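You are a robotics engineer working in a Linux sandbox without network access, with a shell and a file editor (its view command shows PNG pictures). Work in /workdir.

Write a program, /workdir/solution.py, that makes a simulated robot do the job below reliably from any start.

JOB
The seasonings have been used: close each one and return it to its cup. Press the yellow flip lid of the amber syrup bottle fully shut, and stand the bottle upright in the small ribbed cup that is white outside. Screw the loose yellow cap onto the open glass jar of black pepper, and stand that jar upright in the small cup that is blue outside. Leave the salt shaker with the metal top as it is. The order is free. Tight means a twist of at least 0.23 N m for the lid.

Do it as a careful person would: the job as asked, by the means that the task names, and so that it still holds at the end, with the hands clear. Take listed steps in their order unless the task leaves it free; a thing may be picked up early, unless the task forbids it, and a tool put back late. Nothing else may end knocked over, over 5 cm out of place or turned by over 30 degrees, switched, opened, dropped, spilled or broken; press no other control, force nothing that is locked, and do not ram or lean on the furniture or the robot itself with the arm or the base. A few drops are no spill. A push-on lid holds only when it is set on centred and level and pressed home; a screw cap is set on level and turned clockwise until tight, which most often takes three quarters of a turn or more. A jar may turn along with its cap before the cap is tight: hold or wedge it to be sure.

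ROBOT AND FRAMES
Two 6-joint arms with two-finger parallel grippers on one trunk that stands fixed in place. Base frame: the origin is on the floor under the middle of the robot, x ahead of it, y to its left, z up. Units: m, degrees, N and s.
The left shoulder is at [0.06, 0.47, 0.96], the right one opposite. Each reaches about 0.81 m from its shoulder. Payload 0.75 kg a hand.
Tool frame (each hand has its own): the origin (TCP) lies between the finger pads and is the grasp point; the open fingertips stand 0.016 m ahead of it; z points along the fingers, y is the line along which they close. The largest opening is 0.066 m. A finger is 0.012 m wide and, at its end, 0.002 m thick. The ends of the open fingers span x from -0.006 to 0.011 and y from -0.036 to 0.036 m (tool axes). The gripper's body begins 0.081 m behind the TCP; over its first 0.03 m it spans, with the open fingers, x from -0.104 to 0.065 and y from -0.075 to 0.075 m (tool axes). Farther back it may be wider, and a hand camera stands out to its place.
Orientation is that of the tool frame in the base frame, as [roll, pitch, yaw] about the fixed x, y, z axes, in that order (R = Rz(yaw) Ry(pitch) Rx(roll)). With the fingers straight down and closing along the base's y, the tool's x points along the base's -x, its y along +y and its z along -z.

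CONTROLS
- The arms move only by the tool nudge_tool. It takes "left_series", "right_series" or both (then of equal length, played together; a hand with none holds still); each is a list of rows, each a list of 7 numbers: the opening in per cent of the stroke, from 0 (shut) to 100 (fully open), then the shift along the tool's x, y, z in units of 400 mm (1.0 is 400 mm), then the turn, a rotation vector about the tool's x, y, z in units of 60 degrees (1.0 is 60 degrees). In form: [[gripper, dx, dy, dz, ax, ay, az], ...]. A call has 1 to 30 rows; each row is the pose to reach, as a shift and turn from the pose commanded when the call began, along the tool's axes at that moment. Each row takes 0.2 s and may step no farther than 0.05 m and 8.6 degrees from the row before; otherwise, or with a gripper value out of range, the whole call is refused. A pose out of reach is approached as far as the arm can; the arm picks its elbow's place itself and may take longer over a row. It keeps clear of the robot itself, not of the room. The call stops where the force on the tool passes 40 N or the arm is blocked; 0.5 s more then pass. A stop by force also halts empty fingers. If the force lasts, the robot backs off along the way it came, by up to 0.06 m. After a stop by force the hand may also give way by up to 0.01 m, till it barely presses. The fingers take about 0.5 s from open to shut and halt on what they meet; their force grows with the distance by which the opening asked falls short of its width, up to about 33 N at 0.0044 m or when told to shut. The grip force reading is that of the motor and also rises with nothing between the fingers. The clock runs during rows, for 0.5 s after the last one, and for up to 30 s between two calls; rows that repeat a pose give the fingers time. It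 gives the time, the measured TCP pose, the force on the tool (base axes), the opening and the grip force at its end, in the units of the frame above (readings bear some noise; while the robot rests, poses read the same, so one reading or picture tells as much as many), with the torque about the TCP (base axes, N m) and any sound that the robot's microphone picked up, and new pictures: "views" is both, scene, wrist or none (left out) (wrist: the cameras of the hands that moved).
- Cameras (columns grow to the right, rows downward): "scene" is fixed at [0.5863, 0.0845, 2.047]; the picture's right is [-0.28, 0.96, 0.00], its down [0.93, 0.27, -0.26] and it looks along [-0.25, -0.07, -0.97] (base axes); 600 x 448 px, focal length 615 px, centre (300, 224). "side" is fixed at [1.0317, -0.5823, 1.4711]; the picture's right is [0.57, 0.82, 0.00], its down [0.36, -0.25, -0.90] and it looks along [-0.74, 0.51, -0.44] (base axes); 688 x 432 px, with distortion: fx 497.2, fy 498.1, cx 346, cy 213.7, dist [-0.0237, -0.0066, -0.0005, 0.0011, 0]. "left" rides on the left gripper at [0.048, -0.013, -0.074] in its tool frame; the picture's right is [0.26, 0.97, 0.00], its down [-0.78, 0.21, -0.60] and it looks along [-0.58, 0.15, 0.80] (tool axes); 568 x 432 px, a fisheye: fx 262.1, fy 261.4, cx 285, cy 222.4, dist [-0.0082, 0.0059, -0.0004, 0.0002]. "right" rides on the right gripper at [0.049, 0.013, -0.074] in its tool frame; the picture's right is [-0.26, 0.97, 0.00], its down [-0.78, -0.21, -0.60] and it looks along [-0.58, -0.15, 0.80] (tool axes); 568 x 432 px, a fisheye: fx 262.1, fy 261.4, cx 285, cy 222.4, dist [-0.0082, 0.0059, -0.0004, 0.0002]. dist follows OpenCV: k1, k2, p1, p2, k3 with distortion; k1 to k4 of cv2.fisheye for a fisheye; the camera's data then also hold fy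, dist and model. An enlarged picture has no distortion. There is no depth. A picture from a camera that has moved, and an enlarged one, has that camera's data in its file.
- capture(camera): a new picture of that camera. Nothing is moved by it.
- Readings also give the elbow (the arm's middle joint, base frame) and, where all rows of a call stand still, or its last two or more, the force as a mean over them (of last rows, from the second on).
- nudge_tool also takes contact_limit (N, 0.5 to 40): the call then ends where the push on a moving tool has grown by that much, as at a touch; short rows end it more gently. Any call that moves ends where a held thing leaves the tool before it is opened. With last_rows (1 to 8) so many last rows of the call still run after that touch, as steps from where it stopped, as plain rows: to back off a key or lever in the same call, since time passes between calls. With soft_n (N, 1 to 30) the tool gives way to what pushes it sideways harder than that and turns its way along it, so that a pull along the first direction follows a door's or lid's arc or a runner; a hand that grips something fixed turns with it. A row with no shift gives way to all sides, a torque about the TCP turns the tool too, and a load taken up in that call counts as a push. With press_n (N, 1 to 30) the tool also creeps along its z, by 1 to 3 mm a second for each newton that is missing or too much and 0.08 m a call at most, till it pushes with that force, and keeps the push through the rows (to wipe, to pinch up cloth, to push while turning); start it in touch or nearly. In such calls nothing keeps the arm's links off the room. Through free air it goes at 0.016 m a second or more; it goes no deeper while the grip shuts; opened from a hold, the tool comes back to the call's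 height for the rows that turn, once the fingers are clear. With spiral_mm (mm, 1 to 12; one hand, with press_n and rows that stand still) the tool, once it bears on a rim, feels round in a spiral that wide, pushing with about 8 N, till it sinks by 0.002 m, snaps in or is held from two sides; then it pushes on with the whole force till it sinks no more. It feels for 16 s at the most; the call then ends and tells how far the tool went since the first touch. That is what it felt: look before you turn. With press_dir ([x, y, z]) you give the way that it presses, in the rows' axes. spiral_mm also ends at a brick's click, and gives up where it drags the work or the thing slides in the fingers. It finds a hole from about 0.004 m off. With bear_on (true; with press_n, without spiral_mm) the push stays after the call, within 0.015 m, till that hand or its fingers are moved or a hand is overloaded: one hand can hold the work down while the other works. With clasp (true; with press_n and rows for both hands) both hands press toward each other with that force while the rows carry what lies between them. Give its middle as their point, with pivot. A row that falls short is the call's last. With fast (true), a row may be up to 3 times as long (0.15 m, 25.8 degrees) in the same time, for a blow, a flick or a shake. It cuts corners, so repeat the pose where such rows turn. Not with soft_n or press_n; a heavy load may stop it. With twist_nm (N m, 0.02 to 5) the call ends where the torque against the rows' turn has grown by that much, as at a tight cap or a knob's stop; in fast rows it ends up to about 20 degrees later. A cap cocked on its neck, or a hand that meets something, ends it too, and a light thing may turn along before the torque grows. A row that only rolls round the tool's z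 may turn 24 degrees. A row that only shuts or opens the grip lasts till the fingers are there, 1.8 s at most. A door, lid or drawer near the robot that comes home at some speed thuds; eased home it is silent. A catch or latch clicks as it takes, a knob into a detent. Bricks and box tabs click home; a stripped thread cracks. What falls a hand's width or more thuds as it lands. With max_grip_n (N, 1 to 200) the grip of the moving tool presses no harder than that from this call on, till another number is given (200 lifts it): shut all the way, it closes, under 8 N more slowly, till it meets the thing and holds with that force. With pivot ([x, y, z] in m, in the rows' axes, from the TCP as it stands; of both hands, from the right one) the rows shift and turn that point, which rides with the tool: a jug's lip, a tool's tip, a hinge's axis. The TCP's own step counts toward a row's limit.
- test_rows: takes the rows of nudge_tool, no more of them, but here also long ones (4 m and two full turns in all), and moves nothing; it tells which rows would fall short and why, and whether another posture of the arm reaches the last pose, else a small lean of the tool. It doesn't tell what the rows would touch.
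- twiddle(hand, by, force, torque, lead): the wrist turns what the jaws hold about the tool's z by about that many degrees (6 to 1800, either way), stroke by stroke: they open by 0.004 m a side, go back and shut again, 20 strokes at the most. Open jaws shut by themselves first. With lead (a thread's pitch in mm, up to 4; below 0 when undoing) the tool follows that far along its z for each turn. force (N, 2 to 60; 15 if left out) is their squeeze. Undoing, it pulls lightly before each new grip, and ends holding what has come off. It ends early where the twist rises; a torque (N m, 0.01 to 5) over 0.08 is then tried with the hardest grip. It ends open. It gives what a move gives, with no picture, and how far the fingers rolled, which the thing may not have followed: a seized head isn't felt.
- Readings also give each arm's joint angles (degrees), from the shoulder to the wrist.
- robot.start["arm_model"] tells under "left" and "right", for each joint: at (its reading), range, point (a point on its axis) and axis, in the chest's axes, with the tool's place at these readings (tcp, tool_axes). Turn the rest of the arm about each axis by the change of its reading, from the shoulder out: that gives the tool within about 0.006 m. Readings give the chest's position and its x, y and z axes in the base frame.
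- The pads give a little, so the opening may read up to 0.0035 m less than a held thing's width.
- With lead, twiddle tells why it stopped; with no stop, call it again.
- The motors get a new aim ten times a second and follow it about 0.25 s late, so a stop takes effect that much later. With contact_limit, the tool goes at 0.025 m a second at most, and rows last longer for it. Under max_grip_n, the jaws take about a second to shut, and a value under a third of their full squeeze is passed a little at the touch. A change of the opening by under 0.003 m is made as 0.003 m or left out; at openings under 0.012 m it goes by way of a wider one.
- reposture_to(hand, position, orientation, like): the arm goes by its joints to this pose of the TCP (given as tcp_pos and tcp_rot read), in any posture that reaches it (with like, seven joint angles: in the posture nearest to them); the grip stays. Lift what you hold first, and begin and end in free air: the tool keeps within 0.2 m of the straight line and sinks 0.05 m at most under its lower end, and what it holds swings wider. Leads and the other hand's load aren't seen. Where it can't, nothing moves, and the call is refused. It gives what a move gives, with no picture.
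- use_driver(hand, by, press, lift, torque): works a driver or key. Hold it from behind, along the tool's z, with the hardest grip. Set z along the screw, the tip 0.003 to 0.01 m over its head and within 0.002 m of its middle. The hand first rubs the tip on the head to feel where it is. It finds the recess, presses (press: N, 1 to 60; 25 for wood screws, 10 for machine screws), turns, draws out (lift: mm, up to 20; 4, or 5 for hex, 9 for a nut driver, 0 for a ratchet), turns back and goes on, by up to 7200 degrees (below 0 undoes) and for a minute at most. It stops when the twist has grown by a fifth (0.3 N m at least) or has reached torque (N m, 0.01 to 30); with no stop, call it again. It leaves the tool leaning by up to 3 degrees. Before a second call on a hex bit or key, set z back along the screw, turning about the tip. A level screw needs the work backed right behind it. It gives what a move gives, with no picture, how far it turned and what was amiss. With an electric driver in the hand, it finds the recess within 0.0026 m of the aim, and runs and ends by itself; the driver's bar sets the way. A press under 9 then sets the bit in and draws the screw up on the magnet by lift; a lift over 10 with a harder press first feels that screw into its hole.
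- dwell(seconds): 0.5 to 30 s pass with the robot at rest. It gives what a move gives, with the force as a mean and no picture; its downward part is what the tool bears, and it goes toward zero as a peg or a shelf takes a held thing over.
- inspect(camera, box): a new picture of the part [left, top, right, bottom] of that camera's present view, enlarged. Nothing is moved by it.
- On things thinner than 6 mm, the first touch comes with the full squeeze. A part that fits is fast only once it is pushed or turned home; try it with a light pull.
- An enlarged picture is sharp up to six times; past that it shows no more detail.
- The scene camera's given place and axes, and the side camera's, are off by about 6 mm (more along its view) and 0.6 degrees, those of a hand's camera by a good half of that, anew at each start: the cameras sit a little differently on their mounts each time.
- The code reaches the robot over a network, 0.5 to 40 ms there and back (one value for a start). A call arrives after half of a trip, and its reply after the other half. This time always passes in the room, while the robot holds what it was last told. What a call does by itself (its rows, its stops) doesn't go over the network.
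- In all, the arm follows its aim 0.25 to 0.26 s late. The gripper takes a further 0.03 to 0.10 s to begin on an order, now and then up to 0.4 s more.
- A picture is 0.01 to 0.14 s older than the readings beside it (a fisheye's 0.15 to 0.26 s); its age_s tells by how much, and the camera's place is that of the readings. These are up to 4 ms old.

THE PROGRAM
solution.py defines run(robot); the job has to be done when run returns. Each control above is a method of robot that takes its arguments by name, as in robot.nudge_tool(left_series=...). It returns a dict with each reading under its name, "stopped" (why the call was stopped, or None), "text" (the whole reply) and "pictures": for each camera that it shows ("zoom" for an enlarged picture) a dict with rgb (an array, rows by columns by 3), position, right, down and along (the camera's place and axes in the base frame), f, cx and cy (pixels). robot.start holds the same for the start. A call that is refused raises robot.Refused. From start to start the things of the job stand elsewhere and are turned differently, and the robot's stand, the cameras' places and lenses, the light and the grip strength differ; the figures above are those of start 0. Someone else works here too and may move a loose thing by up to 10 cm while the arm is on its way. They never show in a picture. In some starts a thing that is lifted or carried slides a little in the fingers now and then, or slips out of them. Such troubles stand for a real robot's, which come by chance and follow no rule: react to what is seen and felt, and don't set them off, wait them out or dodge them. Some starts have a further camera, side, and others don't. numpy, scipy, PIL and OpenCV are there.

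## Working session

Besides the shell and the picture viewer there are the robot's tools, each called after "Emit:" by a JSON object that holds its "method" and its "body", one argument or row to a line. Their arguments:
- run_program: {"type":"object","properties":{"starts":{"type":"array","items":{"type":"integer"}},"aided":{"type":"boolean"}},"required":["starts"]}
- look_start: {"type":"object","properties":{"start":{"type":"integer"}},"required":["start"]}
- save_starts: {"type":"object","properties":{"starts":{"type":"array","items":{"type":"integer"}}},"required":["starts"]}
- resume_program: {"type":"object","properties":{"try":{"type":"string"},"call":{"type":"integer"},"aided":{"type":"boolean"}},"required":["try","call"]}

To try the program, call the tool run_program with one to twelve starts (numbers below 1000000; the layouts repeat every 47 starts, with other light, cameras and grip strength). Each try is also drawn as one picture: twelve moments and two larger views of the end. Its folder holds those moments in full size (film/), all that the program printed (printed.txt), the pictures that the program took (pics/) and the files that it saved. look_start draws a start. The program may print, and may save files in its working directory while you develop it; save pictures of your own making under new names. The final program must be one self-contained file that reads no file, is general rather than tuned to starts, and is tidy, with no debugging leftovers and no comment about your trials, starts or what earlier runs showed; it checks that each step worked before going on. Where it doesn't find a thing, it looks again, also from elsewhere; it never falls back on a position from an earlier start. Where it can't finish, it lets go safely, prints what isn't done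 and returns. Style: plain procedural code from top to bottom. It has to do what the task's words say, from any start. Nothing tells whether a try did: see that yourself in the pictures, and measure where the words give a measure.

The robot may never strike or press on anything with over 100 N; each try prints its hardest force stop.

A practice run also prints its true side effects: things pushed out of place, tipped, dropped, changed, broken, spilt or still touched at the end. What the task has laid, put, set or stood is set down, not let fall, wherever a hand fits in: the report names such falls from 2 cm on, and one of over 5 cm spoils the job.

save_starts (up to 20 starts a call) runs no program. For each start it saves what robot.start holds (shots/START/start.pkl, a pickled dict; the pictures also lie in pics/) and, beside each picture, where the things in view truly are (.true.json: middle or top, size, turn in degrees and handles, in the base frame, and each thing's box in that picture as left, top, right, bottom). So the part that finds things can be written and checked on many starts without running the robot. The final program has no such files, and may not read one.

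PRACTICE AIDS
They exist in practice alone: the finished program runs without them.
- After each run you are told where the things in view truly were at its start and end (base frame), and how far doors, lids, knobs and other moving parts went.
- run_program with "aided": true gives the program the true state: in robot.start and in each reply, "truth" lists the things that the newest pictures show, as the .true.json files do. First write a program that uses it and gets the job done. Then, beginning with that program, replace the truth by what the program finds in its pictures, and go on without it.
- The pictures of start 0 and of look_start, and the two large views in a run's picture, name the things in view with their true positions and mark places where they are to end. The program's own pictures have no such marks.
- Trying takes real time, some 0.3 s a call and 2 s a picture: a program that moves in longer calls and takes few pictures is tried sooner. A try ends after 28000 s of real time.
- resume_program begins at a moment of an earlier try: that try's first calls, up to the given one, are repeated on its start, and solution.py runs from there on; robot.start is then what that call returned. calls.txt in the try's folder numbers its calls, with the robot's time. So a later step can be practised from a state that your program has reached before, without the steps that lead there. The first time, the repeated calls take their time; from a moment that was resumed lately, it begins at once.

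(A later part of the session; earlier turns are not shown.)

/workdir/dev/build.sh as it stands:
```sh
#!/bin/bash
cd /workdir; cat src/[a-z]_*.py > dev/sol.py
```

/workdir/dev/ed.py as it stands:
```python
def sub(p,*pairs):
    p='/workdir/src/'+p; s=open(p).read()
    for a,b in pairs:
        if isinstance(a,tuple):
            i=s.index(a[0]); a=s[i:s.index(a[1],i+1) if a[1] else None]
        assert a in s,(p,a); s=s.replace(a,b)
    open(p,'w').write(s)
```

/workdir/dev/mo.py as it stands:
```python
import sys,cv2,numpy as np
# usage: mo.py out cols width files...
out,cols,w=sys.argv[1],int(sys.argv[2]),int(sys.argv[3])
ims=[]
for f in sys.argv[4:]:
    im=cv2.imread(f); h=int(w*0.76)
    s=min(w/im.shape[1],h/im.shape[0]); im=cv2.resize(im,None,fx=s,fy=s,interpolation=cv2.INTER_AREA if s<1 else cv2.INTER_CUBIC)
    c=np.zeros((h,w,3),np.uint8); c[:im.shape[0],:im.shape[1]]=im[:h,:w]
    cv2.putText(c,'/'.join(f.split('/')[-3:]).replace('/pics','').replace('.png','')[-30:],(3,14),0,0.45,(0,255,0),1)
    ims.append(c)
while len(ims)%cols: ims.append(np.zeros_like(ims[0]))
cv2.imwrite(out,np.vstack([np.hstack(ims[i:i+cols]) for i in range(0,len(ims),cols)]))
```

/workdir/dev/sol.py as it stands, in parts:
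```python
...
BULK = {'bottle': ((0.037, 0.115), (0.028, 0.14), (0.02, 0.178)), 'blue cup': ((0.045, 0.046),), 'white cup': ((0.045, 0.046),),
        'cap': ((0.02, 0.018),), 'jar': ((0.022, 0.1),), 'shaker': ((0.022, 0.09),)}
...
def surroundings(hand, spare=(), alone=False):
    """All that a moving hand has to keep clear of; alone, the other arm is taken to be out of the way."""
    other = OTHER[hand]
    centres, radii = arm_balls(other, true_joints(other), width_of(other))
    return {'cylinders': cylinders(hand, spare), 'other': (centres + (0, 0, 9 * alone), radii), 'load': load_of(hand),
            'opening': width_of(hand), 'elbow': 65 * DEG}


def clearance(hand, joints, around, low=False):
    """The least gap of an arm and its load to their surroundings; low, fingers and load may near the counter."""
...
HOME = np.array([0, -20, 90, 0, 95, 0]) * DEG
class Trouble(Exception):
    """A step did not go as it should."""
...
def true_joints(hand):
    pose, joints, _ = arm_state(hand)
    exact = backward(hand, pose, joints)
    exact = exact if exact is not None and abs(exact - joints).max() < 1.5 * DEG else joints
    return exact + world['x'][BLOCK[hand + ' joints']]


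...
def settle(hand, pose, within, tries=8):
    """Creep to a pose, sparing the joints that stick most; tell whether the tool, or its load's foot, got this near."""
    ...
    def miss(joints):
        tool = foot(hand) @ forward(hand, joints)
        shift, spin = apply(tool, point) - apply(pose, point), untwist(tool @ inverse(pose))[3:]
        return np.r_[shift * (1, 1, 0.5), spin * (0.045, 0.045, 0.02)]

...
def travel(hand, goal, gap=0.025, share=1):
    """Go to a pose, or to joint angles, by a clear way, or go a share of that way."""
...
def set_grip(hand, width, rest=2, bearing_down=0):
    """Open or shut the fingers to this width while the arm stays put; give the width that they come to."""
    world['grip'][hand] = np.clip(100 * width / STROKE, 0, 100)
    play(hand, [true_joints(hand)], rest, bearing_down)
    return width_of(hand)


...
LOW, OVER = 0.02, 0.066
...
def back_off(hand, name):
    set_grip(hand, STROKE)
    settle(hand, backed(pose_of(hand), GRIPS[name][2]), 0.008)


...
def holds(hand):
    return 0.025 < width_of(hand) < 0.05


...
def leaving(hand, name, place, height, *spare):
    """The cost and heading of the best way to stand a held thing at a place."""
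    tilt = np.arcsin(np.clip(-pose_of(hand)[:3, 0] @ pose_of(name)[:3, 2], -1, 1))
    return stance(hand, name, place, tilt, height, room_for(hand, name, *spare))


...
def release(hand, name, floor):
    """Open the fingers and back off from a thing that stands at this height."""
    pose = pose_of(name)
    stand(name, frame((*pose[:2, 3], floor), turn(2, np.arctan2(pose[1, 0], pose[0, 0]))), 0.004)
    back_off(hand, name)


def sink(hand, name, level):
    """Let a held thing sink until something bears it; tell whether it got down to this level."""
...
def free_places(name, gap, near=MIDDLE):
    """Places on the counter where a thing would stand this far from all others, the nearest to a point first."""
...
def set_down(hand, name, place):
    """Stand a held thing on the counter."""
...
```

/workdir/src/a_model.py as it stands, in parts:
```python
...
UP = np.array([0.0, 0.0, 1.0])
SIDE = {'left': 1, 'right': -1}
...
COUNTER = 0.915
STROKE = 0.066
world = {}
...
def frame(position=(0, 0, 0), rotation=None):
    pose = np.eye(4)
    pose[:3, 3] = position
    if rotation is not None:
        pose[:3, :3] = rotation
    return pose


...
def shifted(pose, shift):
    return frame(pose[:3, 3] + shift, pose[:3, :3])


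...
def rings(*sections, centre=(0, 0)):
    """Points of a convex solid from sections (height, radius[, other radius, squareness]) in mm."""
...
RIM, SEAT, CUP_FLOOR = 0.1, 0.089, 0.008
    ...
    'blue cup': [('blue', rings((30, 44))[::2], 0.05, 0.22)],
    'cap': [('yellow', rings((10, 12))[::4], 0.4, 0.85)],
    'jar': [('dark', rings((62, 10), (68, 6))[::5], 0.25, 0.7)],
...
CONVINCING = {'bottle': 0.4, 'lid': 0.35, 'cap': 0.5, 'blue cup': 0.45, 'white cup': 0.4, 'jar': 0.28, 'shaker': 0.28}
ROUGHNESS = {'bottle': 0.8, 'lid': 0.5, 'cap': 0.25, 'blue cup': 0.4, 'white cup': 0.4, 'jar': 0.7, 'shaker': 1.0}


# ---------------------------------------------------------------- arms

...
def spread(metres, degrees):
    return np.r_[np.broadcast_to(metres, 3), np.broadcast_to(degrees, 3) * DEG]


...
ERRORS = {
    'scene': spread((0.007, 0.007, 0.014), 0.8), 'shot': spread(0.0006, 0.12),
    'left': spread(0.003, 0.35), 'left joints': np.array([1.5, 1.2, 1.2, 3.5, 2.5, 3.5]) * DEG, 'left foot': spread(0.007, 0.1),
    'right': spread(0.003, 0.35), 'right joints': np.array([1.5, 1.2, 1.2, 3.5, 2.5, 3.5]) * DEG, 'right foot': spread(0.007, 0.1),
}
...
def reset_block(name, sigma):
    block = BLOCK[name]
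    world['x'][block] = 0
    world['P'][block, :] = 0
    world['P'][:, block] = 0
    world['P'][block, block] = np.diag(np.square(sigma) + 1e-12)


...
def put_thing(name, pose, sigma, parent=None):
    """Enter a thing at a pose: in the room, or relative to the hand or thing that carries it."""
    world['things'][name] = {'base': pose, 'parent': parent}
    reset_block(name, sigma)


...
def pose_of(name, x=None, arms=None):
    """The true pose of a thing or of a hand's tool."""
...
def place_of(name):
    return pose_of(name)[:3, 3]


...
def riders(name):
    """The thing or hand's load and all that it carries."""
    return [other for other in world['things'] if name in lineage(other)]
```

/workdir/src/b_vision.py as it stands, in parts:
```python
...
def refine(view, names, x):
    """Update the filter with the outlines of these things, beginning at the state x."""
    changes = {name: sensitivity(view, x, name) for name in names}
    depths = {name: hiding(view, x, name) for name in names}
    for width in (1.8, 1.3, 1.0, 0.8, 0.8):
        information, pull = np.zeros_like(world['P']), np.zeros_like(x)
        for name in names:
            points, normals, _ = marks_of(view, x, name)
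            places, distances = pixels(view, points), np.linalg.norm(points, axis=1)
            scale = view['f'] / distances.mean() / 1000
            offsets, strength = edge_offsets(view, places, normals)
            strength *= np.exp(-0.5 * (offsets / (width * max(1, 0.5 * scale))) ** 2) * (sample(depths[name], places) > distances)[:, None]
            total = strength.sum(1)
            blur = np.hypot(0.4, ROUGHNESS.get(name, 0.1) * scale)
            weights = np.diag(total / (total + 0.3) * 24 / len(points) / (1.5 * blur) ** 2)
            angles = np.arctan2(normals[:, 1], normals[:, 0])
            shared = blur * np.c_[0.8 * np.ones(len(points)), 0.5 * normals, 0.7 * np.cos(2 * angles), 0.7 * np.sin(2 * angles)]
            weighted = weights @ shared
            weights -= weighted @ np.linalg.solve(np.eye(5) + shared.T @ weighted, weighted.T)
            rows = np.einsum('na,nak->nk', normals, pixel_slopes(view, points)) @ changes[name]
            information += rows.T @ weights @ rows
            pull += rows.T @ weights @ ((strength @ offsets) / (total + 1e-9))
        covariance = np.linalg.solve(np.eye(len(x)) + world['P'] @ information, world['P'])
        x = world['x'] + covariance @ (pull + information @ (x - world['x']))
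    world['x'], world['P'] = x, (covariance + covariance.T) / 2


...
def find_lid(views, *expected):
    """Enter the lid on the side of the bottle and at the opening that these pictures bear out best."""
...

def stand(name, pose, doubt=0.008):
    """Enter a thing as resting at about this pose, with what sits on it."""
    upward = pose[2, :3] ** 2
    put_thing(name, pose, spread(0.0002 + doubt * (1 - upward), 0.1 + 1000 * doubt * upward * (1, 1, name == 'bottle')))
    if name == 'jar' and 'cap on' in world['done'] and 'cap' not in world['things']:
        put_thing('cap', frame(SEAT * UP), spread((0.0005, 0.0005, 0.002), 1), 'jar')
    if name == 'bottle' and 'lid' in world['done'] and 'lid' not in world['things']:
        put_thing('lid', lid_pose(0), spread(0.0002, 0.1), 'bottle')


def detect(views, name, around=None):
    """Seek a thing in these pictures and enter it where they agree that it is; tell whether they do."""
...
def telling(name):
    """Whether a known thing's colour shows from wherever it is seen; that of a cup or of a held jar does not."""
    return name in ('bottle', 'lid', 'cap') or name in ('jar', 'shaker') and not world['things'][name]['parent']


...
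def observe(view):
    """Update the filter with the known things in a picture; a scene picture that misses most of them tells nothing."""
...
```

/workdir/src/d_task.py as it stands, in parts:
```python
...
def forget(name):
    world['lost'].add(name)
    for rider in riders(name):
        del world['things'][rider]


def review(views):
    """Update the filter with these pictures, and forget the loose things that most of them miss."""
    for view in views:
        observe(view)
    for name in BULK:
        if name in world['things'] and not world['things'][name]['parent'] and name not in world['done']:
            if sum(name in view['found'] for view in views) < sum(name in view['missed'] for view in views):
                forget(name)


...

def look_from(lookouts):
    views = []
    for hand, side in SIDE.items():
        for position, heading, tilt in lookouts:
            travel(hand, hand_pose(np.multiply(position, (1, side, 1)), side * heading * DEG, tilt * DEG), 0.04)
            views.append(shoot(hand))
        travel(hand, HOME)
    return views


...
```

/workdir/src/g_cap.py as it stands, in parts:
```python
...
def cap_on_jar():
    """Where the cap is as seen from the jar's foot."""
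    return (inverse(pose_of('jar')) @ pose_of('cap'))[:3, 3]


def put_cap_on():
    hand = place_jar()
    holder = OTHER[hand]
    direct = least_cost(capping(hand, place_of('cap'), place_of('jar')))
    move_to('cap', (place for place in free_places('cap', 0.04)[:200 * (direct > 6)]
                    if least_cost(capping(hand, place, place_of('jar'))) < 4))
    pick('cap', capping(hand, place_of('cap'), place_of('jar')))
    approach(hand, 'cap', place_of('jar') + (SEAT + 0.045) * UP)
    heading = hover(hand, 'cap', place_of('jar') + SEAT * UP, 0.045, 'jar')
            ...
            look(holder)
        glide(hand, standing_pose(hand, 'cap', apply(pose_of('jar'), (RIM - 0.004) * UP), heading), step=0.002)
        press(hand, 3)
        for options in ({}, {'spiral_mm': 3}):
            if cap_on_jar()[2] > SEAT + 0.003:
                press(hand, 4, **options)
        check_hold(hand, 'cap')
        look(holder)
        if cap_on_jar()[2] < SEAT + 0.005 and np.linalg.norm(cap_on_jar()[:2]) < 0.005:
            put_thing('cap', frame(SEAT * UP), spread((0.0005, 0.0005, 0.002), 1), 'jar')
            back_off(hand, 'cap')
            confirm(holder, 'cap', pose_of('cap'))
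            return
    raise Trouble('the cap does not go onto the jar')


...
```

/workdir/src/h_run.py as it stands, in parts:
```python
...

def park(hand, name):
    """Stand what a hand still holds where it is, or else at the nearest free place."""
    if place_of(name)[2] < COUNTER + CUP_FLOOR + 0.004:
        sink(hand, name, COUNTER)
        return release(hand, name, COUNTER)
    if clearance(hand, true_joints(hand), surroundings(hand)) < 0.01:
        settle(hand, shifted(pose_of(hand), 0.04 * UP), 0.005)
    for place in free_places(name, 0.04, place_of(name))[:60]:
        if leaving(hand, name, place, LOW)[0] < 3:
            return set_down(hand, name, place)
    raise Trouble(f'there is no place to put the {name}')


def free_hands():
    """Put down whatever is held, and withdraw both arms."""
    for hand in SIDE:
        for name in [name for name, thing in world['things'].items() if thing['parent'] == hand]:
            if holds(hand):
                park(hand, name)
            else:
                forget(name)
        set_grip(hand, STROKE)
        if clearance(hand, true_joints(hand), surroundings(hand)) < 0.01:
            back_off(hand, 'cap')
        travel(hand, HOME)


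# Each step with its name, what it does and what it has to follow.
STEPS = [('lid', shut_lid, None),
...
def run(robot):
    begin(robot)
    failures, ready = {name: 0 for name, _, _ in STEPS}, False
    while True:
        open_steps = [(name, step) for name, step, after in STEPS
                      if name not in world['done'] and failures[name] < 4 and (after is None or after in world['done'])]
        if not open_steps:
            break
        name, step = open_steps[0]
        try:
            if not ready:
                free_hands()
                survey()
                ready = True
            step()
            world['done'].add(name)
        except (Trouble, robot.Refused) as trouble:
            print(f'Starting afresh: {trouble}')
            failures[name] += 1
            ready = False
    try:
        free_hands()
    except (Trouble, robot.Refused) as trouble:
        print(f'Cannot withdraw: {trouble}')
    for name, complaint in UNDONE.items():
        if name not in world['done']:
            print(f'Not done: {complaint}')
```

```bash
cd /workdir; for s in 131 129; do echo == $s; sed -n '/PRINT/,$p' runs/036_start$s/log.txt | grep -v '^ *?' | awk '/>> survey/{s=1} /STEP/{s=0} !s' | cut -c1-175 | head -62; done
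```

```text
== 131
[140] PRINT Starting afresh: the cap is not where it was
[140] >> free_hands
[141] nudge l 3  (335.9 122.1 1062.0) F (5 -4 2) Mz -0.08 j6 -2 w65.5 
[142] nudge l 24  (352.2 461.4 1176.1) F (12 -3 11) Mz 0.0 j6 -3 w65.5 
[143] nudge l 2  (345.5 471.8 1177.9) F (11 -1 12) Mz -0.03 j6 -2 w65.5 
[143] >> park right jar
[144] nudge r 6 press_n=3 (335.7 115.7 977.2) F (-2 -2 8) Mz 0.04 j6 0 w40.9 
[144] >> release right jar 52
[145] nudge r 3  (335.5 115.6 973.7) F (-1 0 1) Mz -0.05 j6 0 w65.9 
[146] nudge r 9  (313.6 64.8 969.0) F (8 17 -7) Mz 0.06 j6 0 w65.9 
[147] nudge r 3  (313.5 64.6 969.0) F (2 6 -2) Mz 0.0 j6 0 w65.9 
[148] nudge r 3  (313.7 64.5 968.9) F (3 7 -2) Mz 0.07 j6 0 w65.9 
[149] nudge r 7  (296.2 30.1 975.1) F (8 14 -7) Mz 0.07 j6 0 w65.9 
[150] nudge r 24  (384.5 -33.5 1041.0) F (-2 1 -10) Mz -0.09 j6 -11 w65.9 
[151] nudge r 18  (352.7 -474.7 1174.5) F (13 2 10) Mz -0.08 j6 1 w65.9 
[168] STEP cap on
[168] CHECKPOINT capon_168
[169] LOOK 169 scene lid .72/.8 blue .85/1.0 cap .92/1.0 jar .23/.3 white .68/.7 | err  
[169] >> move_to jar
[169] >> move_to cap
[169] >> grasp left cap -52 0
[169] >> reach_round left cap -52 0
[170] nudge l 24  (347.2 135.5 1063.8) F (-13 16 -11) Mz 0.01 j6 -2 w65.5 
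[171] nudge l 2  (337.9 119.8 1057.5) F (-12 17 -9) Mz -0.07 j6 -2 w65.5 
[172] LOOK 172 left left .96/1.0 bottle .84/.6 lid .14/.3 cap .99/1.0 jar .33/.3 white .73/.6 | err  
[173] nudge l 3  (338.6 118.4 1047.9) F (8 -8 8) Mz -0.01 j6 -2 w65.5 
[174] LOOK 174 left left .96/1.0 bottle .81/.6 cap .98/1.0 jar .33/.3 white .70/.6 | err  
[175] nudge l 6  (338.2 118.6 1018.9) F (13 -16 5) Mz -0.02 j6 -2 w65.5 
[176] LOOK 176 left left .95/1.0 bottle .77/.4 cap .99/1.0 jar .64/.3 white .68/.6 | err  
[177] nudge l 7  (338.3 118.2 1018.2) F (5 -5 7) Mz 0.0 j6 -2 w37.6 
[178] nudge l 5  (338.1 117.9 1036.5) F (-7 10 -11) Mz -0.05 j6 -2 w37.6 
[179] LOOK 179 left left .95/.6 bottle .65/.3 cap .99/.7 jar .54/.5 | err  
[179] >> hover left cap 1
[180] nudge l 24  (212.4 303.1 974.0) F (8 -10 2) Mz 0.06 j6 -11 w37.6 
[181] nudge l 18  (338.2 199.3 950.4) F (-13 11 -2) Mz 0.11 j6 -16 w37.2 
[182] LOOK 182 left left .92/.6 cap .29/.7 jar .10/.3 white .37/.3 shaker .11/.3 | err  
[182] PRINT Starting afresh: the cap has slipped
[182] >> free_hands
[182] >> park left cap
[182] >> set_down left cap
[182] >> hover left cap 1
[183] nudge l 4  (341.9 218.5 952.3) F (13 -13 -1) Mz 0.02 j6 -2 w37.2 
[184] LOOK 184 left left .93/.6 cap .26/.7 | err  
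[185] LOOK 185 scene blue .76/.6 jar .00/1.0 white .69/.7 lid .70/.8 | err  
[185] DETECT jar False  0.1s 
[185] >> lower left cap -42
[186] nudge l 5  (343.4 217.9 945.7) F (7 -3 15) Mz -0.06 j6 -1 w37.2 
[187] nudge l 6 press_n=3 (342.5 218.7 945.8) F (4 -3 12) Mz -0.03 j6 -1 w37.2 
[188] nudge l 6 press_n=3 (342.4 218.7 945.7) F (4 -3 11) Mz -0.05 j6 -1 w37.2 
[189] nudge l 6 press_n=3 (342.4 218.7 945.7) F (4 -3 12) Mz -0.01 j6 -1 w37.2 
[190] nudge l 6 press_n=4 (342.4 218.8 945.7) F (5 -2 11) Mz -0.05 j6 -1 w37.2 
[191] nudge l 6 press_n=5 (342.5 218.8 945.6) F (1 -1 10) Mz -0.06 j6 -1 w37.2 
[192] nudge l 6 press_n=6 (342.5 218.8 945.6) F (2 -2 9) Mz -0.04 j6 -1 w37.2 
[192] PRINT Starting afresh: the cap does not come to stand
[192] >> free_hands
[192] >> park left cap
[193] nudge l 6 press_n=3 (342.5 218.8 945.6) F (2 -1 10) Mz -0.02 j6 -1 w37.2 
[194] nudge l 6 press_n=3 (342.5 218.8 945.6) F (3 -2 12) Mz -0.05 j6 -1 w37.2 
[195] nudge l 6 press_n=3 (342.5 218.7 945.6) F (4 -1 12) Mz 0.0 j6 -1 w37.2 
[196] nudge l 6 press_n=4 (342.5 218.8 945.5) F (3 -1 9) Mz -0.08 j6 -1 w37.2 
[197] nudge l 6 press_n=5 (342.4 218.8 945.5) F (2 -2 9) Mz -0.05 j6 -1 w37.2 
[198] nudge l 6 press_n=6 (342.5 218.8 945.5) F (3 -2 12) Mz -0.08 j6 -1 w37.2 
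== 129
[144] PRINT Starting afresh: the cap is not where it was
[144] >> free_hands
[145] nudge l 3  (408.2 172.4 1061.2) F (9 -6 1) Mz -0.05 j6 -3 w66.0 
[146] nudge l 21  (337.5 474.2 1178.5) F (11 -2 10) Mz 0.01 j6 -3 w66.0 
[146] >> park right jar
[147] nudge r 6 press_n=3 (409.1 163.3 976.9) F (-6 -8 5) Mz -0.02 j6 -4 w40.1 
[147] >> release right jar 52
[148] nudge r 3  (409.9 162.9 977.8) F (6 10 2) Mz 0.07 j6 -4 w66.0 
[149] nudge r 9  (382.2 115.4 977.3) F (8 20 -6) Mz -0.02 j6 -3 w66.0 
[150] nudge r 3  (383.0 114.7 977.8) F (5 13 -2) Mz -0.07 j6 -2 w66.0 
[151] nudge r 3  (383.9 114.1 977.6) F (5 13 -2) Mz -0.05 j6 -2 w66.0 
[152] nudge r 7  (367.1 80.9 982.0) F (8 17 -6) Mz 0.01 j6 -3 w66.0 
[153] nudge r 24  (478.5 -354.9 1158.3) F (15 5 8) Mz 0.03 j6 0 w66.0 
[154] nudge r 9  (347.8 -473.0 1174.3) F (13 2 9) Mz -0.07 j6 -2 w66.0 
[171] STEP cap on
[171] CHECKPOINT capon_171
[172] LOOK 172 scene bottle .71/.3 lid .61/.8 blue .89/1.0 cap .96/1.0 jar .14/.3 white .72/.5 shaker .52/.9 | err  
[172] >> move_to jar
[172] >> move_to cap
[172] >> grasp left cap -40 10
[172] >> reach_round left cap -40 10
[173] nudge l 21  (407.1 174.0 1059.5) F (-12 11 -5) Mz -0.04 j6 -3 w66.0 
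[174] LOOK 174 left left .97/1.0 blue .86/.5 cap .97/1.0 jar .77/.4 | err  
[175] nudge l 3  (408.7 172.0 1045.9) F (7 -7 6) Mz -0.02 j6 -3 w66.0 
[176] LOOK 176 left left .97/1.0 blue .87/.4 cap .98/1.0 jar .73/.4 | err  
[177] nudge l 6  (412.5 168.9 1021.4) F (2 -3 7) Mz 0.01 j6 -3 w66.0 
[178] LOOK 178 left left .97/1.0 cap .99/1.0 jar .68/.5 | err  
[179] nudge l 7  (412.9 168.6 1020.6) F (0 -2 6) Mz 0.01 j6 -3 w38.1 
[180] nudge l 5  (413.3 169.2 1035.8) F (-1 0 -10) Mz 0.03 j6 -3 w38.1 
[181] LOOK 181 left left .96/.7 blue .75/.3 cap .99/.7 jar .40/.6 | err  
[181] >> hover left cap 1
[182] nudge l 15  (404.9 236.0 1015.1) F (-2 1 0) Mz 0.05 j6 -32 w39.1 stops so far: 1, the hardest at 50 N | stopped in row 12 (left hand): the force on the tool passed its l
[182] PRINT Starting afresh: the left arm was stopped: stopped in row 12 (left hand): the force on the tool passed its limit at 50 N (the readings are from after the stop); th
[182] >> free_hands
[182] >> park left cap
[182] >> set_down left cap
[182] >> hover left cap 1
[183] nudge l 6  (430.0 238.9 1015.1) F (13 -6 9) Mz -0.09 j6 -35 w38.8 stops so far: 2, the hardest at 50 N | stopped in row 6 (left hand): the force on the tool passed its l
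[183] PRINT Starting afresh: the left arm was stopped: stopped in row 6 (left hand): the force on the tool passed its limit at 40 N (the readings are from after the stop); the
[183] >> free_hands
[183] >> park left cap
[183] >> set_down left cap
[183] >> hover left cap 1
[184] nudge l 5  (431.5 238.1 1015.0) F (3 -1 4) Mz -0.09 j6 -36 w38.8 stops so far: 3, the hardest at 50 N | stopped in row 5 (left hand): the force on the tool passed its li
[184] PRINT Starting afresh: the left arm was stopped: stopped in row 5 (left hand): the force on the tool passed its limit at 41 N (the readings are from after the stop); the
[184] >> free_hands
[184] >> park left cap
[184] >> set_down left cap
[184] >> hover left cap 1
[185] nudge l 5  (432.4 237.9 1015.0) F (3 -1 2) Mz -0.05 j6 -36 w38.8 stops so far: 4, the hardest at 50 N | stopped in row 5 (left hand): the force on the tool passed its li
[185] PRINT Cannot withdraw: the left arm was stopped: stopped in row 5 (left hand): the force on the tool passed its limit at 43 N (the readings are from after the stop); the
[185] PRINT Not done: the jar's cap is not tight
[185] PRINT Not done: the jar is not in the blue cup
```

```bash
cd /workdir/dev; cat > /tmp/e.py <<'EOF'
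from ed import sub
sub('a_model.py',
("'cap': [('yellow', rings((10, 12))[::4], 0.4, 0.85)],", "'cap': [('yellow', rings((14, 15))[::4], 0.2, 0.55)],"))
sub('b_vision.py',
("""        put_thing('cap', frame(SEAT * UP), spread((0.0005, 0.0005, 0.002), 1), 'jar')
""", "        seat_cap()\n"),
("def stand(name, pose", '''def seat_cap():
    put_thing('cap', frame(SEAT * UP), spread((0.0005, 0.0005, 0.002), 1), 'jar')
    world['done'].add('cap on')


def stand(name, pose'''))
sub('d_task.py',
(("def review(", "def look_from("), '''def refit(views):
    """Fit the filter afresh to these pictures, beginning for each camera with the one that leads to the best fit."""
    for name in BULK:
        if name in world['things'] and not world['things'][name]['parent']:
            stand(name, pose_of(name))
    for name, sigma in ERRORS.items():
        reset_block(name, sigma)
    for camera in ('scene', *SIDE):
        own = [view for view in views if view['camera'] == camera]
        x, covariance, tries = world['x'], world['P'], []
        for first in range(min(len(own), 4)):
            world['x'], world['P'] = x.copy(), covariance.copy()
            fitted = [dict(observe(view)) for view in own[first:] + own[:first]]
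            tries.append((sum(sum(view['found'].values()) for view in fitted), first, fitted, world['x'], world['P']))
        _, first, fitted, world['x'], world['P'] = max(tries, key=lambda result: result[0])
        for view, best in zip(own[first:] + own[:first], fitted):
            view.update(best)


def review(views):
    """Fit the filter to these pictures, and forget what most of them miss."""
    refit(views)
    for name in reversed(BULK):
        if name in world['things'] and name not in world['done']:
            if sum(name in view['found'] for view in views) < sum(name in view['missed'] for view in views):
                forget(name)


def identify(views):
    """Find the things in these pictures, first those with a telling colour; the cap may also sit on the jar."""
    review(views)
    for name in ('bottle', 'cap', 'blue cup', 'white cup', 'jar', 'shaker'):
        known = name in world['things'] or name == 'cap' and 'cap on' in world['done']
        fresh = not known and detect([view for view in views if view['camera'] in SIDE or name == 'white cup' and view['found']], name)
        if name == 'bottle' and name in world['things'] and 'lid' not in world['done']:
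            find_lid(views)
        if fresh:
            review(views)
    if 'jar' in world['things'] and 'cap' not in world['things']:
        seat_cap()
        review(views)


'''),
('''    world['lost'].add(name)
''', '''    world['lost'].add(name)
    if name == 'cap':
        world['done'].discard('cap on')
'''))
sub('g_cap.py',
("def put_cap_on():", '''def cap_is_down():
    """Whether the cap has gone over the neck, where the thread holds it."""
    return 'jar' in world['things'] and cap_on_jar()[2] < SEAT + 0.006 and np.linalg.norm(cap_on_jar()[:2]) < 0.006


def put_cap_on():'''),
(("        if cap_on_jar()[2] < SEAT + 0.005", "            back_off(hand, 'cap')"), '''        if cap_is_down():
            seat_cap()
'''))
sub('h_run.py',
(("def park(", "# Each step"), '''def park(hand, name, at_once):
    """Stand a held thing at the nearest free place; if it is low already, or has to go at once, right where it is."""
    if not holds(hand):
        forget(name)
    elif name == 'cap' and place_of(name)[2] > COUNTER + SEAT / 2 and cap_is_down():
        seat_cap()
    elif at_once or place_of(name)[2] < COUNTER + CUP_FLOOR + 0.004:
        sink(hand, name, COUNTER)
        release(hand, name, COUNTER)
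    else:
        if clearance(hand, true_joints(hand), surroundings(hand)) < 0.01:
            settle(hand, shifted(pose_of(hand), 0.04 * UP), 0.005)
        for place in free_places(name, 0.04, place_of(name)):
            if leaving(hand, name, place, LOW)[0] < 3:
                return set_down(hand, name, place)


def free_hands():
    """Put down whatever is held, the jar last, and withdraw both arms."""
    for hand in sorted(SIDE, key=lambda hand: 'jar' in riders(hand)):
        for at_once in (False, False, True):
            for name in [name for name, thing in world['things'].items() if thing['parent'] == hand]:
                try:
                    park(hand, name, at_once)
                except Trouble as trouble:
                    print(f'Putting down: {trouble}')
        if riders(hand):
            raise Trouble(f'the {hand} hand cannot put its load down')
        set_grip(hand, STROKE)
        if clearance(hand, true_joints(hand), surroundings(hand)) < 0.01:
            back_off(hand, 'cap')
        travel(hand, HOME)


'''),
('''                ready = True
            step()
            world['done'].add(name)
''', '''                ready = True
            else:
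                step()
                world['done'].add(name)
'''))
EOF
PYTHONPATH=. python /tmp/e.py; cd ..; bash dev/build.sh
(python dev/sv.py runs/036_start{130,128,129,131,132,133} runs/029_start6 > /tmp/o1.txt 2>&1 &  python dev/sv.py runs/036_start{136,137,138,139,140} runs/035_start{115,118}  > /tmp/o2.txt 2>&1; wait); cat /tmp/o1.txt /tmp/o2.txt | tr '\n' ' ' | sed 's/ \(0[0-9][0-9]_start\)/\n\1/g; s/missing \[\] {}//g'
```

```text
036_start130  missing [] {'jar': [-5.0, -6.0]} yaw -0  lid 78 facing -0 38s
036_start128   yaw 0  lid 77 facing 0 39s       near: 77 facing 0 near: 75 facing 0
036_start129   yaw 0  lid 79 facing 0 37s       near: 78 facing 0 near: 78 facing 0
036_start131   yaw 1  lid 79 facing 1 35s       near: 79 facing 1 near: 78 facing 1
036_start132  missing [] {'shaker': [-1.0, -7.0]} yaw 0  lid 78 facing 0 41s       near: 78 facing 0 near: 79 facing 1
036_start133  missing [] {'shaker': [4.0, -4.0]} yaw 0  lid 77 facing 0 40s       near: 76 facing -0 near: 72 facing -0
029_start6   yaw 0  lid 77 facing 0 73s
036_start136   yaw -0  lid 82 facing -0 38s       near: 81 facing -0 near: 81 facing 0
036_start137  missing [] {'jar': [4.0, -7.0]} yaw 2  lid 78 facing 2 76s       near: 79 facing 1 near: 80 facing 1
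036_start138  missing [] {'shaker': [4.0, -4.0]} yaw 1  lid 77 facing 1 35s       near: 77 facing 1 near: 72 facing 0
036_start139  missing [] {'jar': [-8.0, -0.0]} yaw 0  lid 77 facing 0 41s       near: 80 facing -0 near: 80 facing -0
036_start140   yaw 1  lid 78 facing 1 39s       near: 78 facing 1 near: 78 facing 1
035_start115   yaw -1  lid 79 facing -1 40s       near: 78 facing -0 near: 78 facing -1
035_start118   yaw -0  lid 78 facing -0 40s 
```

```bash
cd /workdir; for s in 139 137; do grep -A10 'DETECT jar' /tmp/sv/036_start$s/log.txt | grep -v LOOK | cut -c1-120;  grep LOOK /tmp/sv/036_start$s/log.txt | grep jar | cut -c1-150 | sed -n '1,4p;$p'; done; python dev/mo.py /tmp/a.png 4 480 /tmp/sv/036_start139/o_0{05,09,11,19}* /tmp/sv/036_start137/o_0{05,07,09,11}*
```

```text
[19] DETECT jar True  5.0s 
      ?jar@.472,.113,0 .62/.7 .54/1.0 .53/1.0 .63/.6 .58/.7 .65/.8 
      ?jar@.740,.195,0 .24/.6 .46/.6 .33/.5 .18/.8 .21/1.0 
      ?jar@.476,.105,0 .61/.7 .54/1.0 .53/1.0 .62/.6 .58/.8 .67/.8 
      ?jar@.732,.205,0 .24/.6 .44/.6 .35/.4 .16/.8 .20/.9 
      ?jar@.476,.105,0 .59/.7 .53/1.0 .54/1.0 .63/.6 .58/.8 .67/.8 
      ?jar@.704,.175,0 .41/.6 .28/1.0 .18/.7 .21/1.0 
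      ?jar@.467,.088,0 .59/.7 .56/1.0 .54/1.0 .62/.6 .55/.8 .64/.8 
      ?jar@.447,-.357,0 .31/1.0 .41/.6 .33/1.0 
      ?jar@.477,.107,0 .60/.7 .55/1.0 .54/1.0 .65/.6 .56/.8 .65/.8 
      ?jar@.270,.216,0 .38/.8 .58/.5 
[19] LOOK 5 scene bottle .86/.8 lid .81/.7 blue .88/1.0 cap .94/1.0 jar .49/1.0 white .73/1.0 | err  
[19] LOOK 7 left left .90/1.0 bottle .94/.4 blue .90/.4 cap .98/1.0 jar .46/.9 | err  
[19] LOOK 9 left left .77/1.0 bottle .89/.7 lid .83/.9 cap .95/1.0 jar .39/1.0 | err  
[19] LOOK 11 left left .85/1.0 bottle .96/.6 blue .84/.4 cap .97/1.0 jar .46/1.0 | err  
[22] LOOK 22 scene bottle .86/.9 lid .76/.8 blue .90/1.0 cap .94/1.0 jar .47/1.0 white .74/1.0 shaker .51/1.0 | err  
[19] DETECT jar True  4.4s 
      ?jar@.736,.220,0 .22/1.0 .39/.8 .29/.3 .21/1.0 
      ?jar@.634,.229,0 .15/.6 .14/1.0 .13/.5 .00/1.0 
      ?jar@.732,.188,0 .25/.6 .39/.8 .30/.5 .22/1.0 .12/.5 
      ?jar@.273,-.156,0 .27/.8 .44/.3 
      ?jar@.342,.237,0 .63/.6 .56/.7 .42/1.0 
      ?jar@.350,.317,0 .20/.3 .39/.6 .30/.5 
      ?jar@.452,-.318,0 .32/.5 .27/1.0 .26/1.0 .28/1.0 
      ?jar@.760,-.207,0 .13/.3 .23/.3 .24/1.0 .41/.7 .33/.5 
      ?jar@.736,-.200,0 .29/.6 .39/.7 .36/.5 
      ?jar@.708,-.282,0 .23/.8 .22/1.0 .36/1.0 .24/.3 
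[19] LOOK 5 scene bottle .80/.7 lid .73/1.0 cap .97/1.0 jar .52/1.0 white .78/1.0 | err  
[19] LOOK 7 left left .93/1.0 cap .97/1.0 jar .60/.6 | err  
[19] LOOK 11 left left .89/1.0 bottle .87/.7 lid .74/1.0 cap .97/1.0 jar .54/.7 white .72/1.0 | err  
[19] LOOK 11 left left .89/1.0 bottle .86/.7 lid .74/1.0 cap .97/1.0 jar .48/.6 white .72/1.0 | err  
[42] LOOK 42 scene bottle .89/.8 lid .69/1.0 blue .89/1.0 cap .96/1.0 jar .50/1.0 white .78/1.0 shaker .37/1.0 | err  
```

View /tmp/a.png

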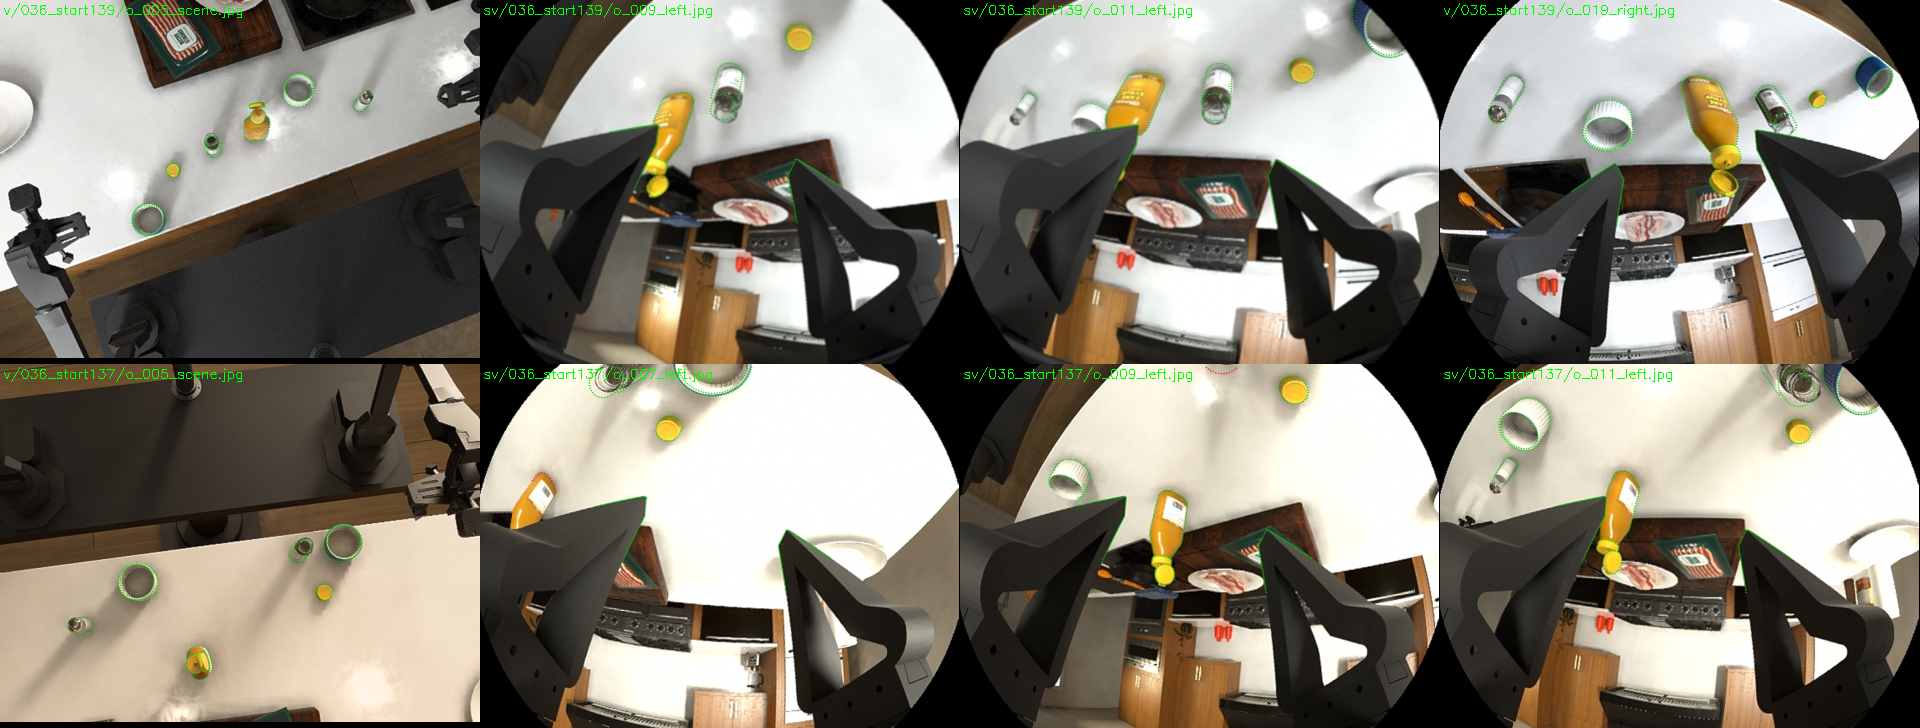

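```bash
cd /workdir/dev; cat > /tmp/e.py <<'EOF'
from ed import sub
sub('b_vision.py',
("            blur = np.hypot(0.4, ROUGHNESS", "            blur = np.hypot(3 if name in CLEAR and view['camera'] == 'scene' else 0.4, ROUGHNESS"),
("name in ('jar', 'shaker') and not world", "name in CLEAR and not world"))
sub('a_model.py',
("""'jar': 0.7, 'shaker': 1.0}
""", """'jar': 0.7, 'shaker': 1.0}
# Things of clear glass, whose outline is vague from afar.
CLEAR = ('jar', 'shaker')
"""))
EOF
PYTHONPATH=. python /tmp/e.py; cd ..; bash dev/build.sh
(python dev/sv.py runs/036_start{130,132,133} runs/033_start{104,95,97} > /tmp/o1.txt 2>&1 &  python dev/sv.py runs/036_start{137,138,139} runs/023_start31 runs/033_start98 runs/029_start12  > /tmp/o2.txt 2>&1; wait); cat /tmp/o1.txt /tmp/o2.txt | tr '\n' ' ' | sed 's/ \(0[0-9][0-9]_start\)/\n\1/g; s/missing \[\] {}//g'
```

```text
036_start130   yaw 0  lid 78 facing 0 40s
036_start132  missing [] {'shaker': [-0.0, -6.0]} yaw 0  lid 78 facing 0 40s       near: 78 facing 0 near: 79 facing 0
036_start133   yaw -1  lid 78 facing -1 38s       near: 77 facing -1 near: 72 facing -1
033_start104  missing [] {'shaker': [6.0, -4.0]} yaw 1  lid 79 facing 1 44s       near: 78 facing 1 near: 78 facing 1
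033_start95   yaw 0  lid 79 facing 0 40s       near: 78 facing 0 near: 80 facing 0
033_start97  missing [] {'shaker': [-6.0, 0.0]} yaw 1  lid 78 facing 1 66s       near: 78 facing 1 near: 79 facing 2
036_start137   yaw 2  lid 78 facing 2 83s       near: 79 facing 1 near: 80 facing 1
036_start138   yaw 1  lid 77 facing 1 36s       near: 77 facing 0 near: 72 facing 0
036_start139   yaw -1  lid 77 facing -1 38s       near: 79 facing -1 near: 79 facing -1
023_start31   yaw -0  lid 79 facing -0 36s
033_start98   yaw 0  lid 78 facing 0 38s       near: 78 facing 0 near: 79 facing 0
029_start12   yaw 1  lid 78 facing 1 41s 
```

Emit:
{"method": "run_program", "body": {
  "starts": [111,130,131,137]
}}

```text
start 111: the program ran to its end; ended at 375 s after 217 calls; force stops 0; side effects: none; picture: runs/037_start111/film.png
truly, at the start (base frame, m): cane syrup bottle flip lid middle [0.542, -0.241, 1.102], turned to 80.0 degrees (shut 0.0, open 150.0); cane syrup bottle middle [0.541, -0.26, 0.998], turned -2.0 degrees; fat dish top [0.474, -0.352, 0.923], turned 78.0 degrees; spice jar middle [0.448, -0.077, 0.965], turned 131.0 degrees; ramekin top [0.396, 0.238, 0.923], turned -52.0 degrees; ramekin middle [0.396, 0.238, 0.938], turned -52.0 degrees; drippings dish middle [0.474, -0.352, 0.938], turned 78.0 degrees; salt shaker middle [0.45, -0.547, 0.959], turned -90.0 degrees
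truly, at the end (base frame, m): cane syrup bottle flip lid middle [0.472, -0.355, 1.094], turned to -0.0 degrees (shut 0.0, open 150.0); cane syrup bottle middle [0.472, -0.354, 1.006], turned -11.0 degrees; spice jar middle [0.401, 0.234, 0.973], turned 160.0 degrees; ramekin top [0.396, 0.238, 0.923], turned -52.0 degrees; salt shaker middle [0.45, -0.547, 0.959], turned -90.0 degrees; lid middle [0.401, 0.234, 1.018], turned 36.0 degrees; drippings dish middle [0.474, -0.352, 0.938], turned 78.0 degrees; ramekin middle [0.396, 0.238, 0.938], turned -52.0 degrees
truly, parts that move: cane syrup bottle flip lid turns from 0 (shut) to 150 (open) degrees: 80 at the start, -0 to 80 on the way, -0 at the end

start 130: the program ran to its end; ended at 370 s after 210 calls; force stops 0; side effects: none; picture: runs/037_start130/film.png
truly, at the start (base frame, m): cane syrup bottle flip lid middle [0.4, -0.048, 1.102], turned to 80.0 degrees (shut 0.0, open 150.0); cane syrup bottle middle [0.419, -0.05, 0.998], turned 83.0 degrees; fat dish top [0.389, -0.17, 0.923], turned 163.0 degrees; spice jar middle [0.419, 0.291, 0.965], turned -11.0 degrees; ramekin top [0.46, 0.434, 0.923], turned -90.0 degrees; salt shaker middle [0.5, -0.266, 0.959], turned -90.0 degrees; lid middle [0.5, 0.324, 0.924], turned -90.0 degrees; ramekin middle [0.46, 0.434, 0.938], turned -90.0 degrees; drippings dish middle [0.389, -0.17, 0.938], turned 163.0 degrees
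truly, at the end (base frame, m): cane syrup bottle flip lid middle [0.394, -0.17, 1.094], turned to -0.0 degrees (shut 0.0, open 150.0); cane syrup bottle middle [0.393, -0.17, 1.006], turned 75.0 degrees; fat dish top [0.389, -0.17, 0.923], turned 163.0 degrees; spice jar middle [0.462, 0.434, 0.973], turned 3.0 degrees; ramekin top [0.46, 0.434, 0.923], turned -90.0 degrees; lid middle [0.462, 0.434, 1.018], turned 33.0 degrees; ramekin middle [0.46, 0.434, 0.938], turned -90.0 degrees; salt shaker middle [0.5, -0.266, 0.959], turned -90.0 degrees; drippings dish middle [0.389, -0.17, 0.938], turned 163.0 degrees
truly, parts that move: cane syrup bottle flip lid turns from 0 (shut) to 150 (open) degrees: 80 at the start, -0 to 80 on the way, -0 at the end

start 131: the program ran to its end; ended at 363 s after 212 calls; force stops 0; side effects: none; picture: runs/037_start131/film.png
truly, at the start (base frame, m): cane syrup bottle flip lid middle [0.453, -0.062, 1.102], turned to 80.0 degrees (shut 0.0, open 150.0); cane syrup bottle middle [0.468, -0.073, 0.998], turned 53.0 degrees; fat dish top [0.516, -0.207, 0.923], turned 167.0 degrees; spice jar middle [0.451, 0.068, 0.965], turned 178.0 degrees; ramekin top [0.38, 0.391, 0.923], turned 142.0 degrees; ramekin middle [0.38, 0.391, 0.938], turned 142.0 degrees; salt shaker middle [0.45, -0.385, 0.959], turned -90.0 degrees; lid middle [0.45, 0.205, 0.924], turned -90.0 degrees; drippings dish middle [0.516, -0.207, 0.938], turned 167.0 degrees; disposer button middle [0.628, -0.642, 0.933], slid to -0.0 (shut 0.0, open 0.006)
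truly, at the end (base frame, m): cane syrup bottle flip lid middle [0.517, -0.206, 1.094], turned to -0.0 degrees (shut 0.0, open 150.0); cane syrup bottle middle [0.517, -0.205, 1.006], turned 37.0 degrees; fat dish top [0.516, -0.207, 0.923], turned 167.0 degrees; spice jar middle [0.382, 0.391, 0.973], turned -149.0 degrees; ramekin top [0.38, 0.391, 0.923], turned 142.0 degrees; lid middle [0.382, 0.391, 1.018], turned 29.0 degrees; ramekin middle [0.38, 0.391, 0.938], turned 142.0 degrees; salt shaker middle [0.45, -0.385, 0.959], turned -90.0 degrees; drippings dish middle [0.516, -0.207, 0.938], turned 167.0 degrees; disposer button middle [0.628, -0.642, 0.933], slid to -0.0 (shut 0.0, open 0.006); soap pump middle [0.634, -0.762, 1.053], slid to -0.0 (shut 0.0, open 0.014)
truly, parts that move: cane syrup bottle flip lid turns from 0 (shut) to 150 (open) degrees: 80 at the start, -0 to 80 on the way, -0 at the end; disposer button slides from 0 (shut) to 6 (open) mm: -0 at the start, -0 to -0 on the way, -0 at the end; soap pump slides from 0 (shut) to 14 (open) mm: -0 at the start, -0 to -0 on the way, -0 at the end

start 137: the program ran to its end; ended at 732 s after 395 calls; force stops 0; side effects: syrup tipped; picture: runs/037_start137/film.png
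truly, at the start (base frame, m): cane syrup bottle flip lid middle [0.568, -0.023, 1.102], turned to 80.0 degrees (shut 0.0, open 150.0); cane syrup bottle middle [0.571, -0.042, 0.998], turned 9.0 degrees; fat dish top [0.365, -0.17, 0.923], turned -105.0 degrees; spice jar middle [0.34, 0.238, 0.965], turned 17.0 degrees; ramekin top [0.336, 0.341, 0.923], turned -174.0 degrees; ramekin middle [0.336, 0.341, 0.938], turned -174.0 degrees; salt shaker middle [0.45, -0.312, 0.959], turned -90.0 degrees; lid middle [0.45, 0.278, 0.924], turned -90.0 degrees; drippings dish middle [0.365, -0.17, 0.938], turned -105.0 degrees
truly, at the end (base frame, m): cane syrup bottle flip lid middle [0.477, -0.229, 0.938], turned to 0.0 degrees (shut 0.0, open 150.0); cane syrup bottle middle [0.486, -0.142, 0.938], turned 174.0 degrees; fat dish top [0.354, -0.181, 0.923], turned -106.0 degrees; spice jar middle [0.337, 0.342, 0.973], turned 32.0 degrees; ramekin top [0.336, 0.341, 0.923], turned -174.0 degrees; lid middle [0.337, 0.342, 1.018], turned 10.0 degrees; ramekin middle [0.336, 0.341, 0.938], turned -174.0 degrees; salt shaker middle [0.45, -0.312, 0.959], turned -90.0 degrees; drippings dish middle [0.354, -0.181, 0.938], turned -106.0 degrees
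truly, parts that move: cane syrup bottle flip lid turns from 0 (shut) to 150 (open) degrees: 80 at the start, -0 to 80 on the way, 0 at the end
Starting afresh: the bottle has slipped
Starting afresh: neither hand can stand the bottle up
Starting afresh: neither hand can stand the bottle up
Starting afresh: neither hand can stand the bottle up
Not done: the bottle is not in the white cup
```

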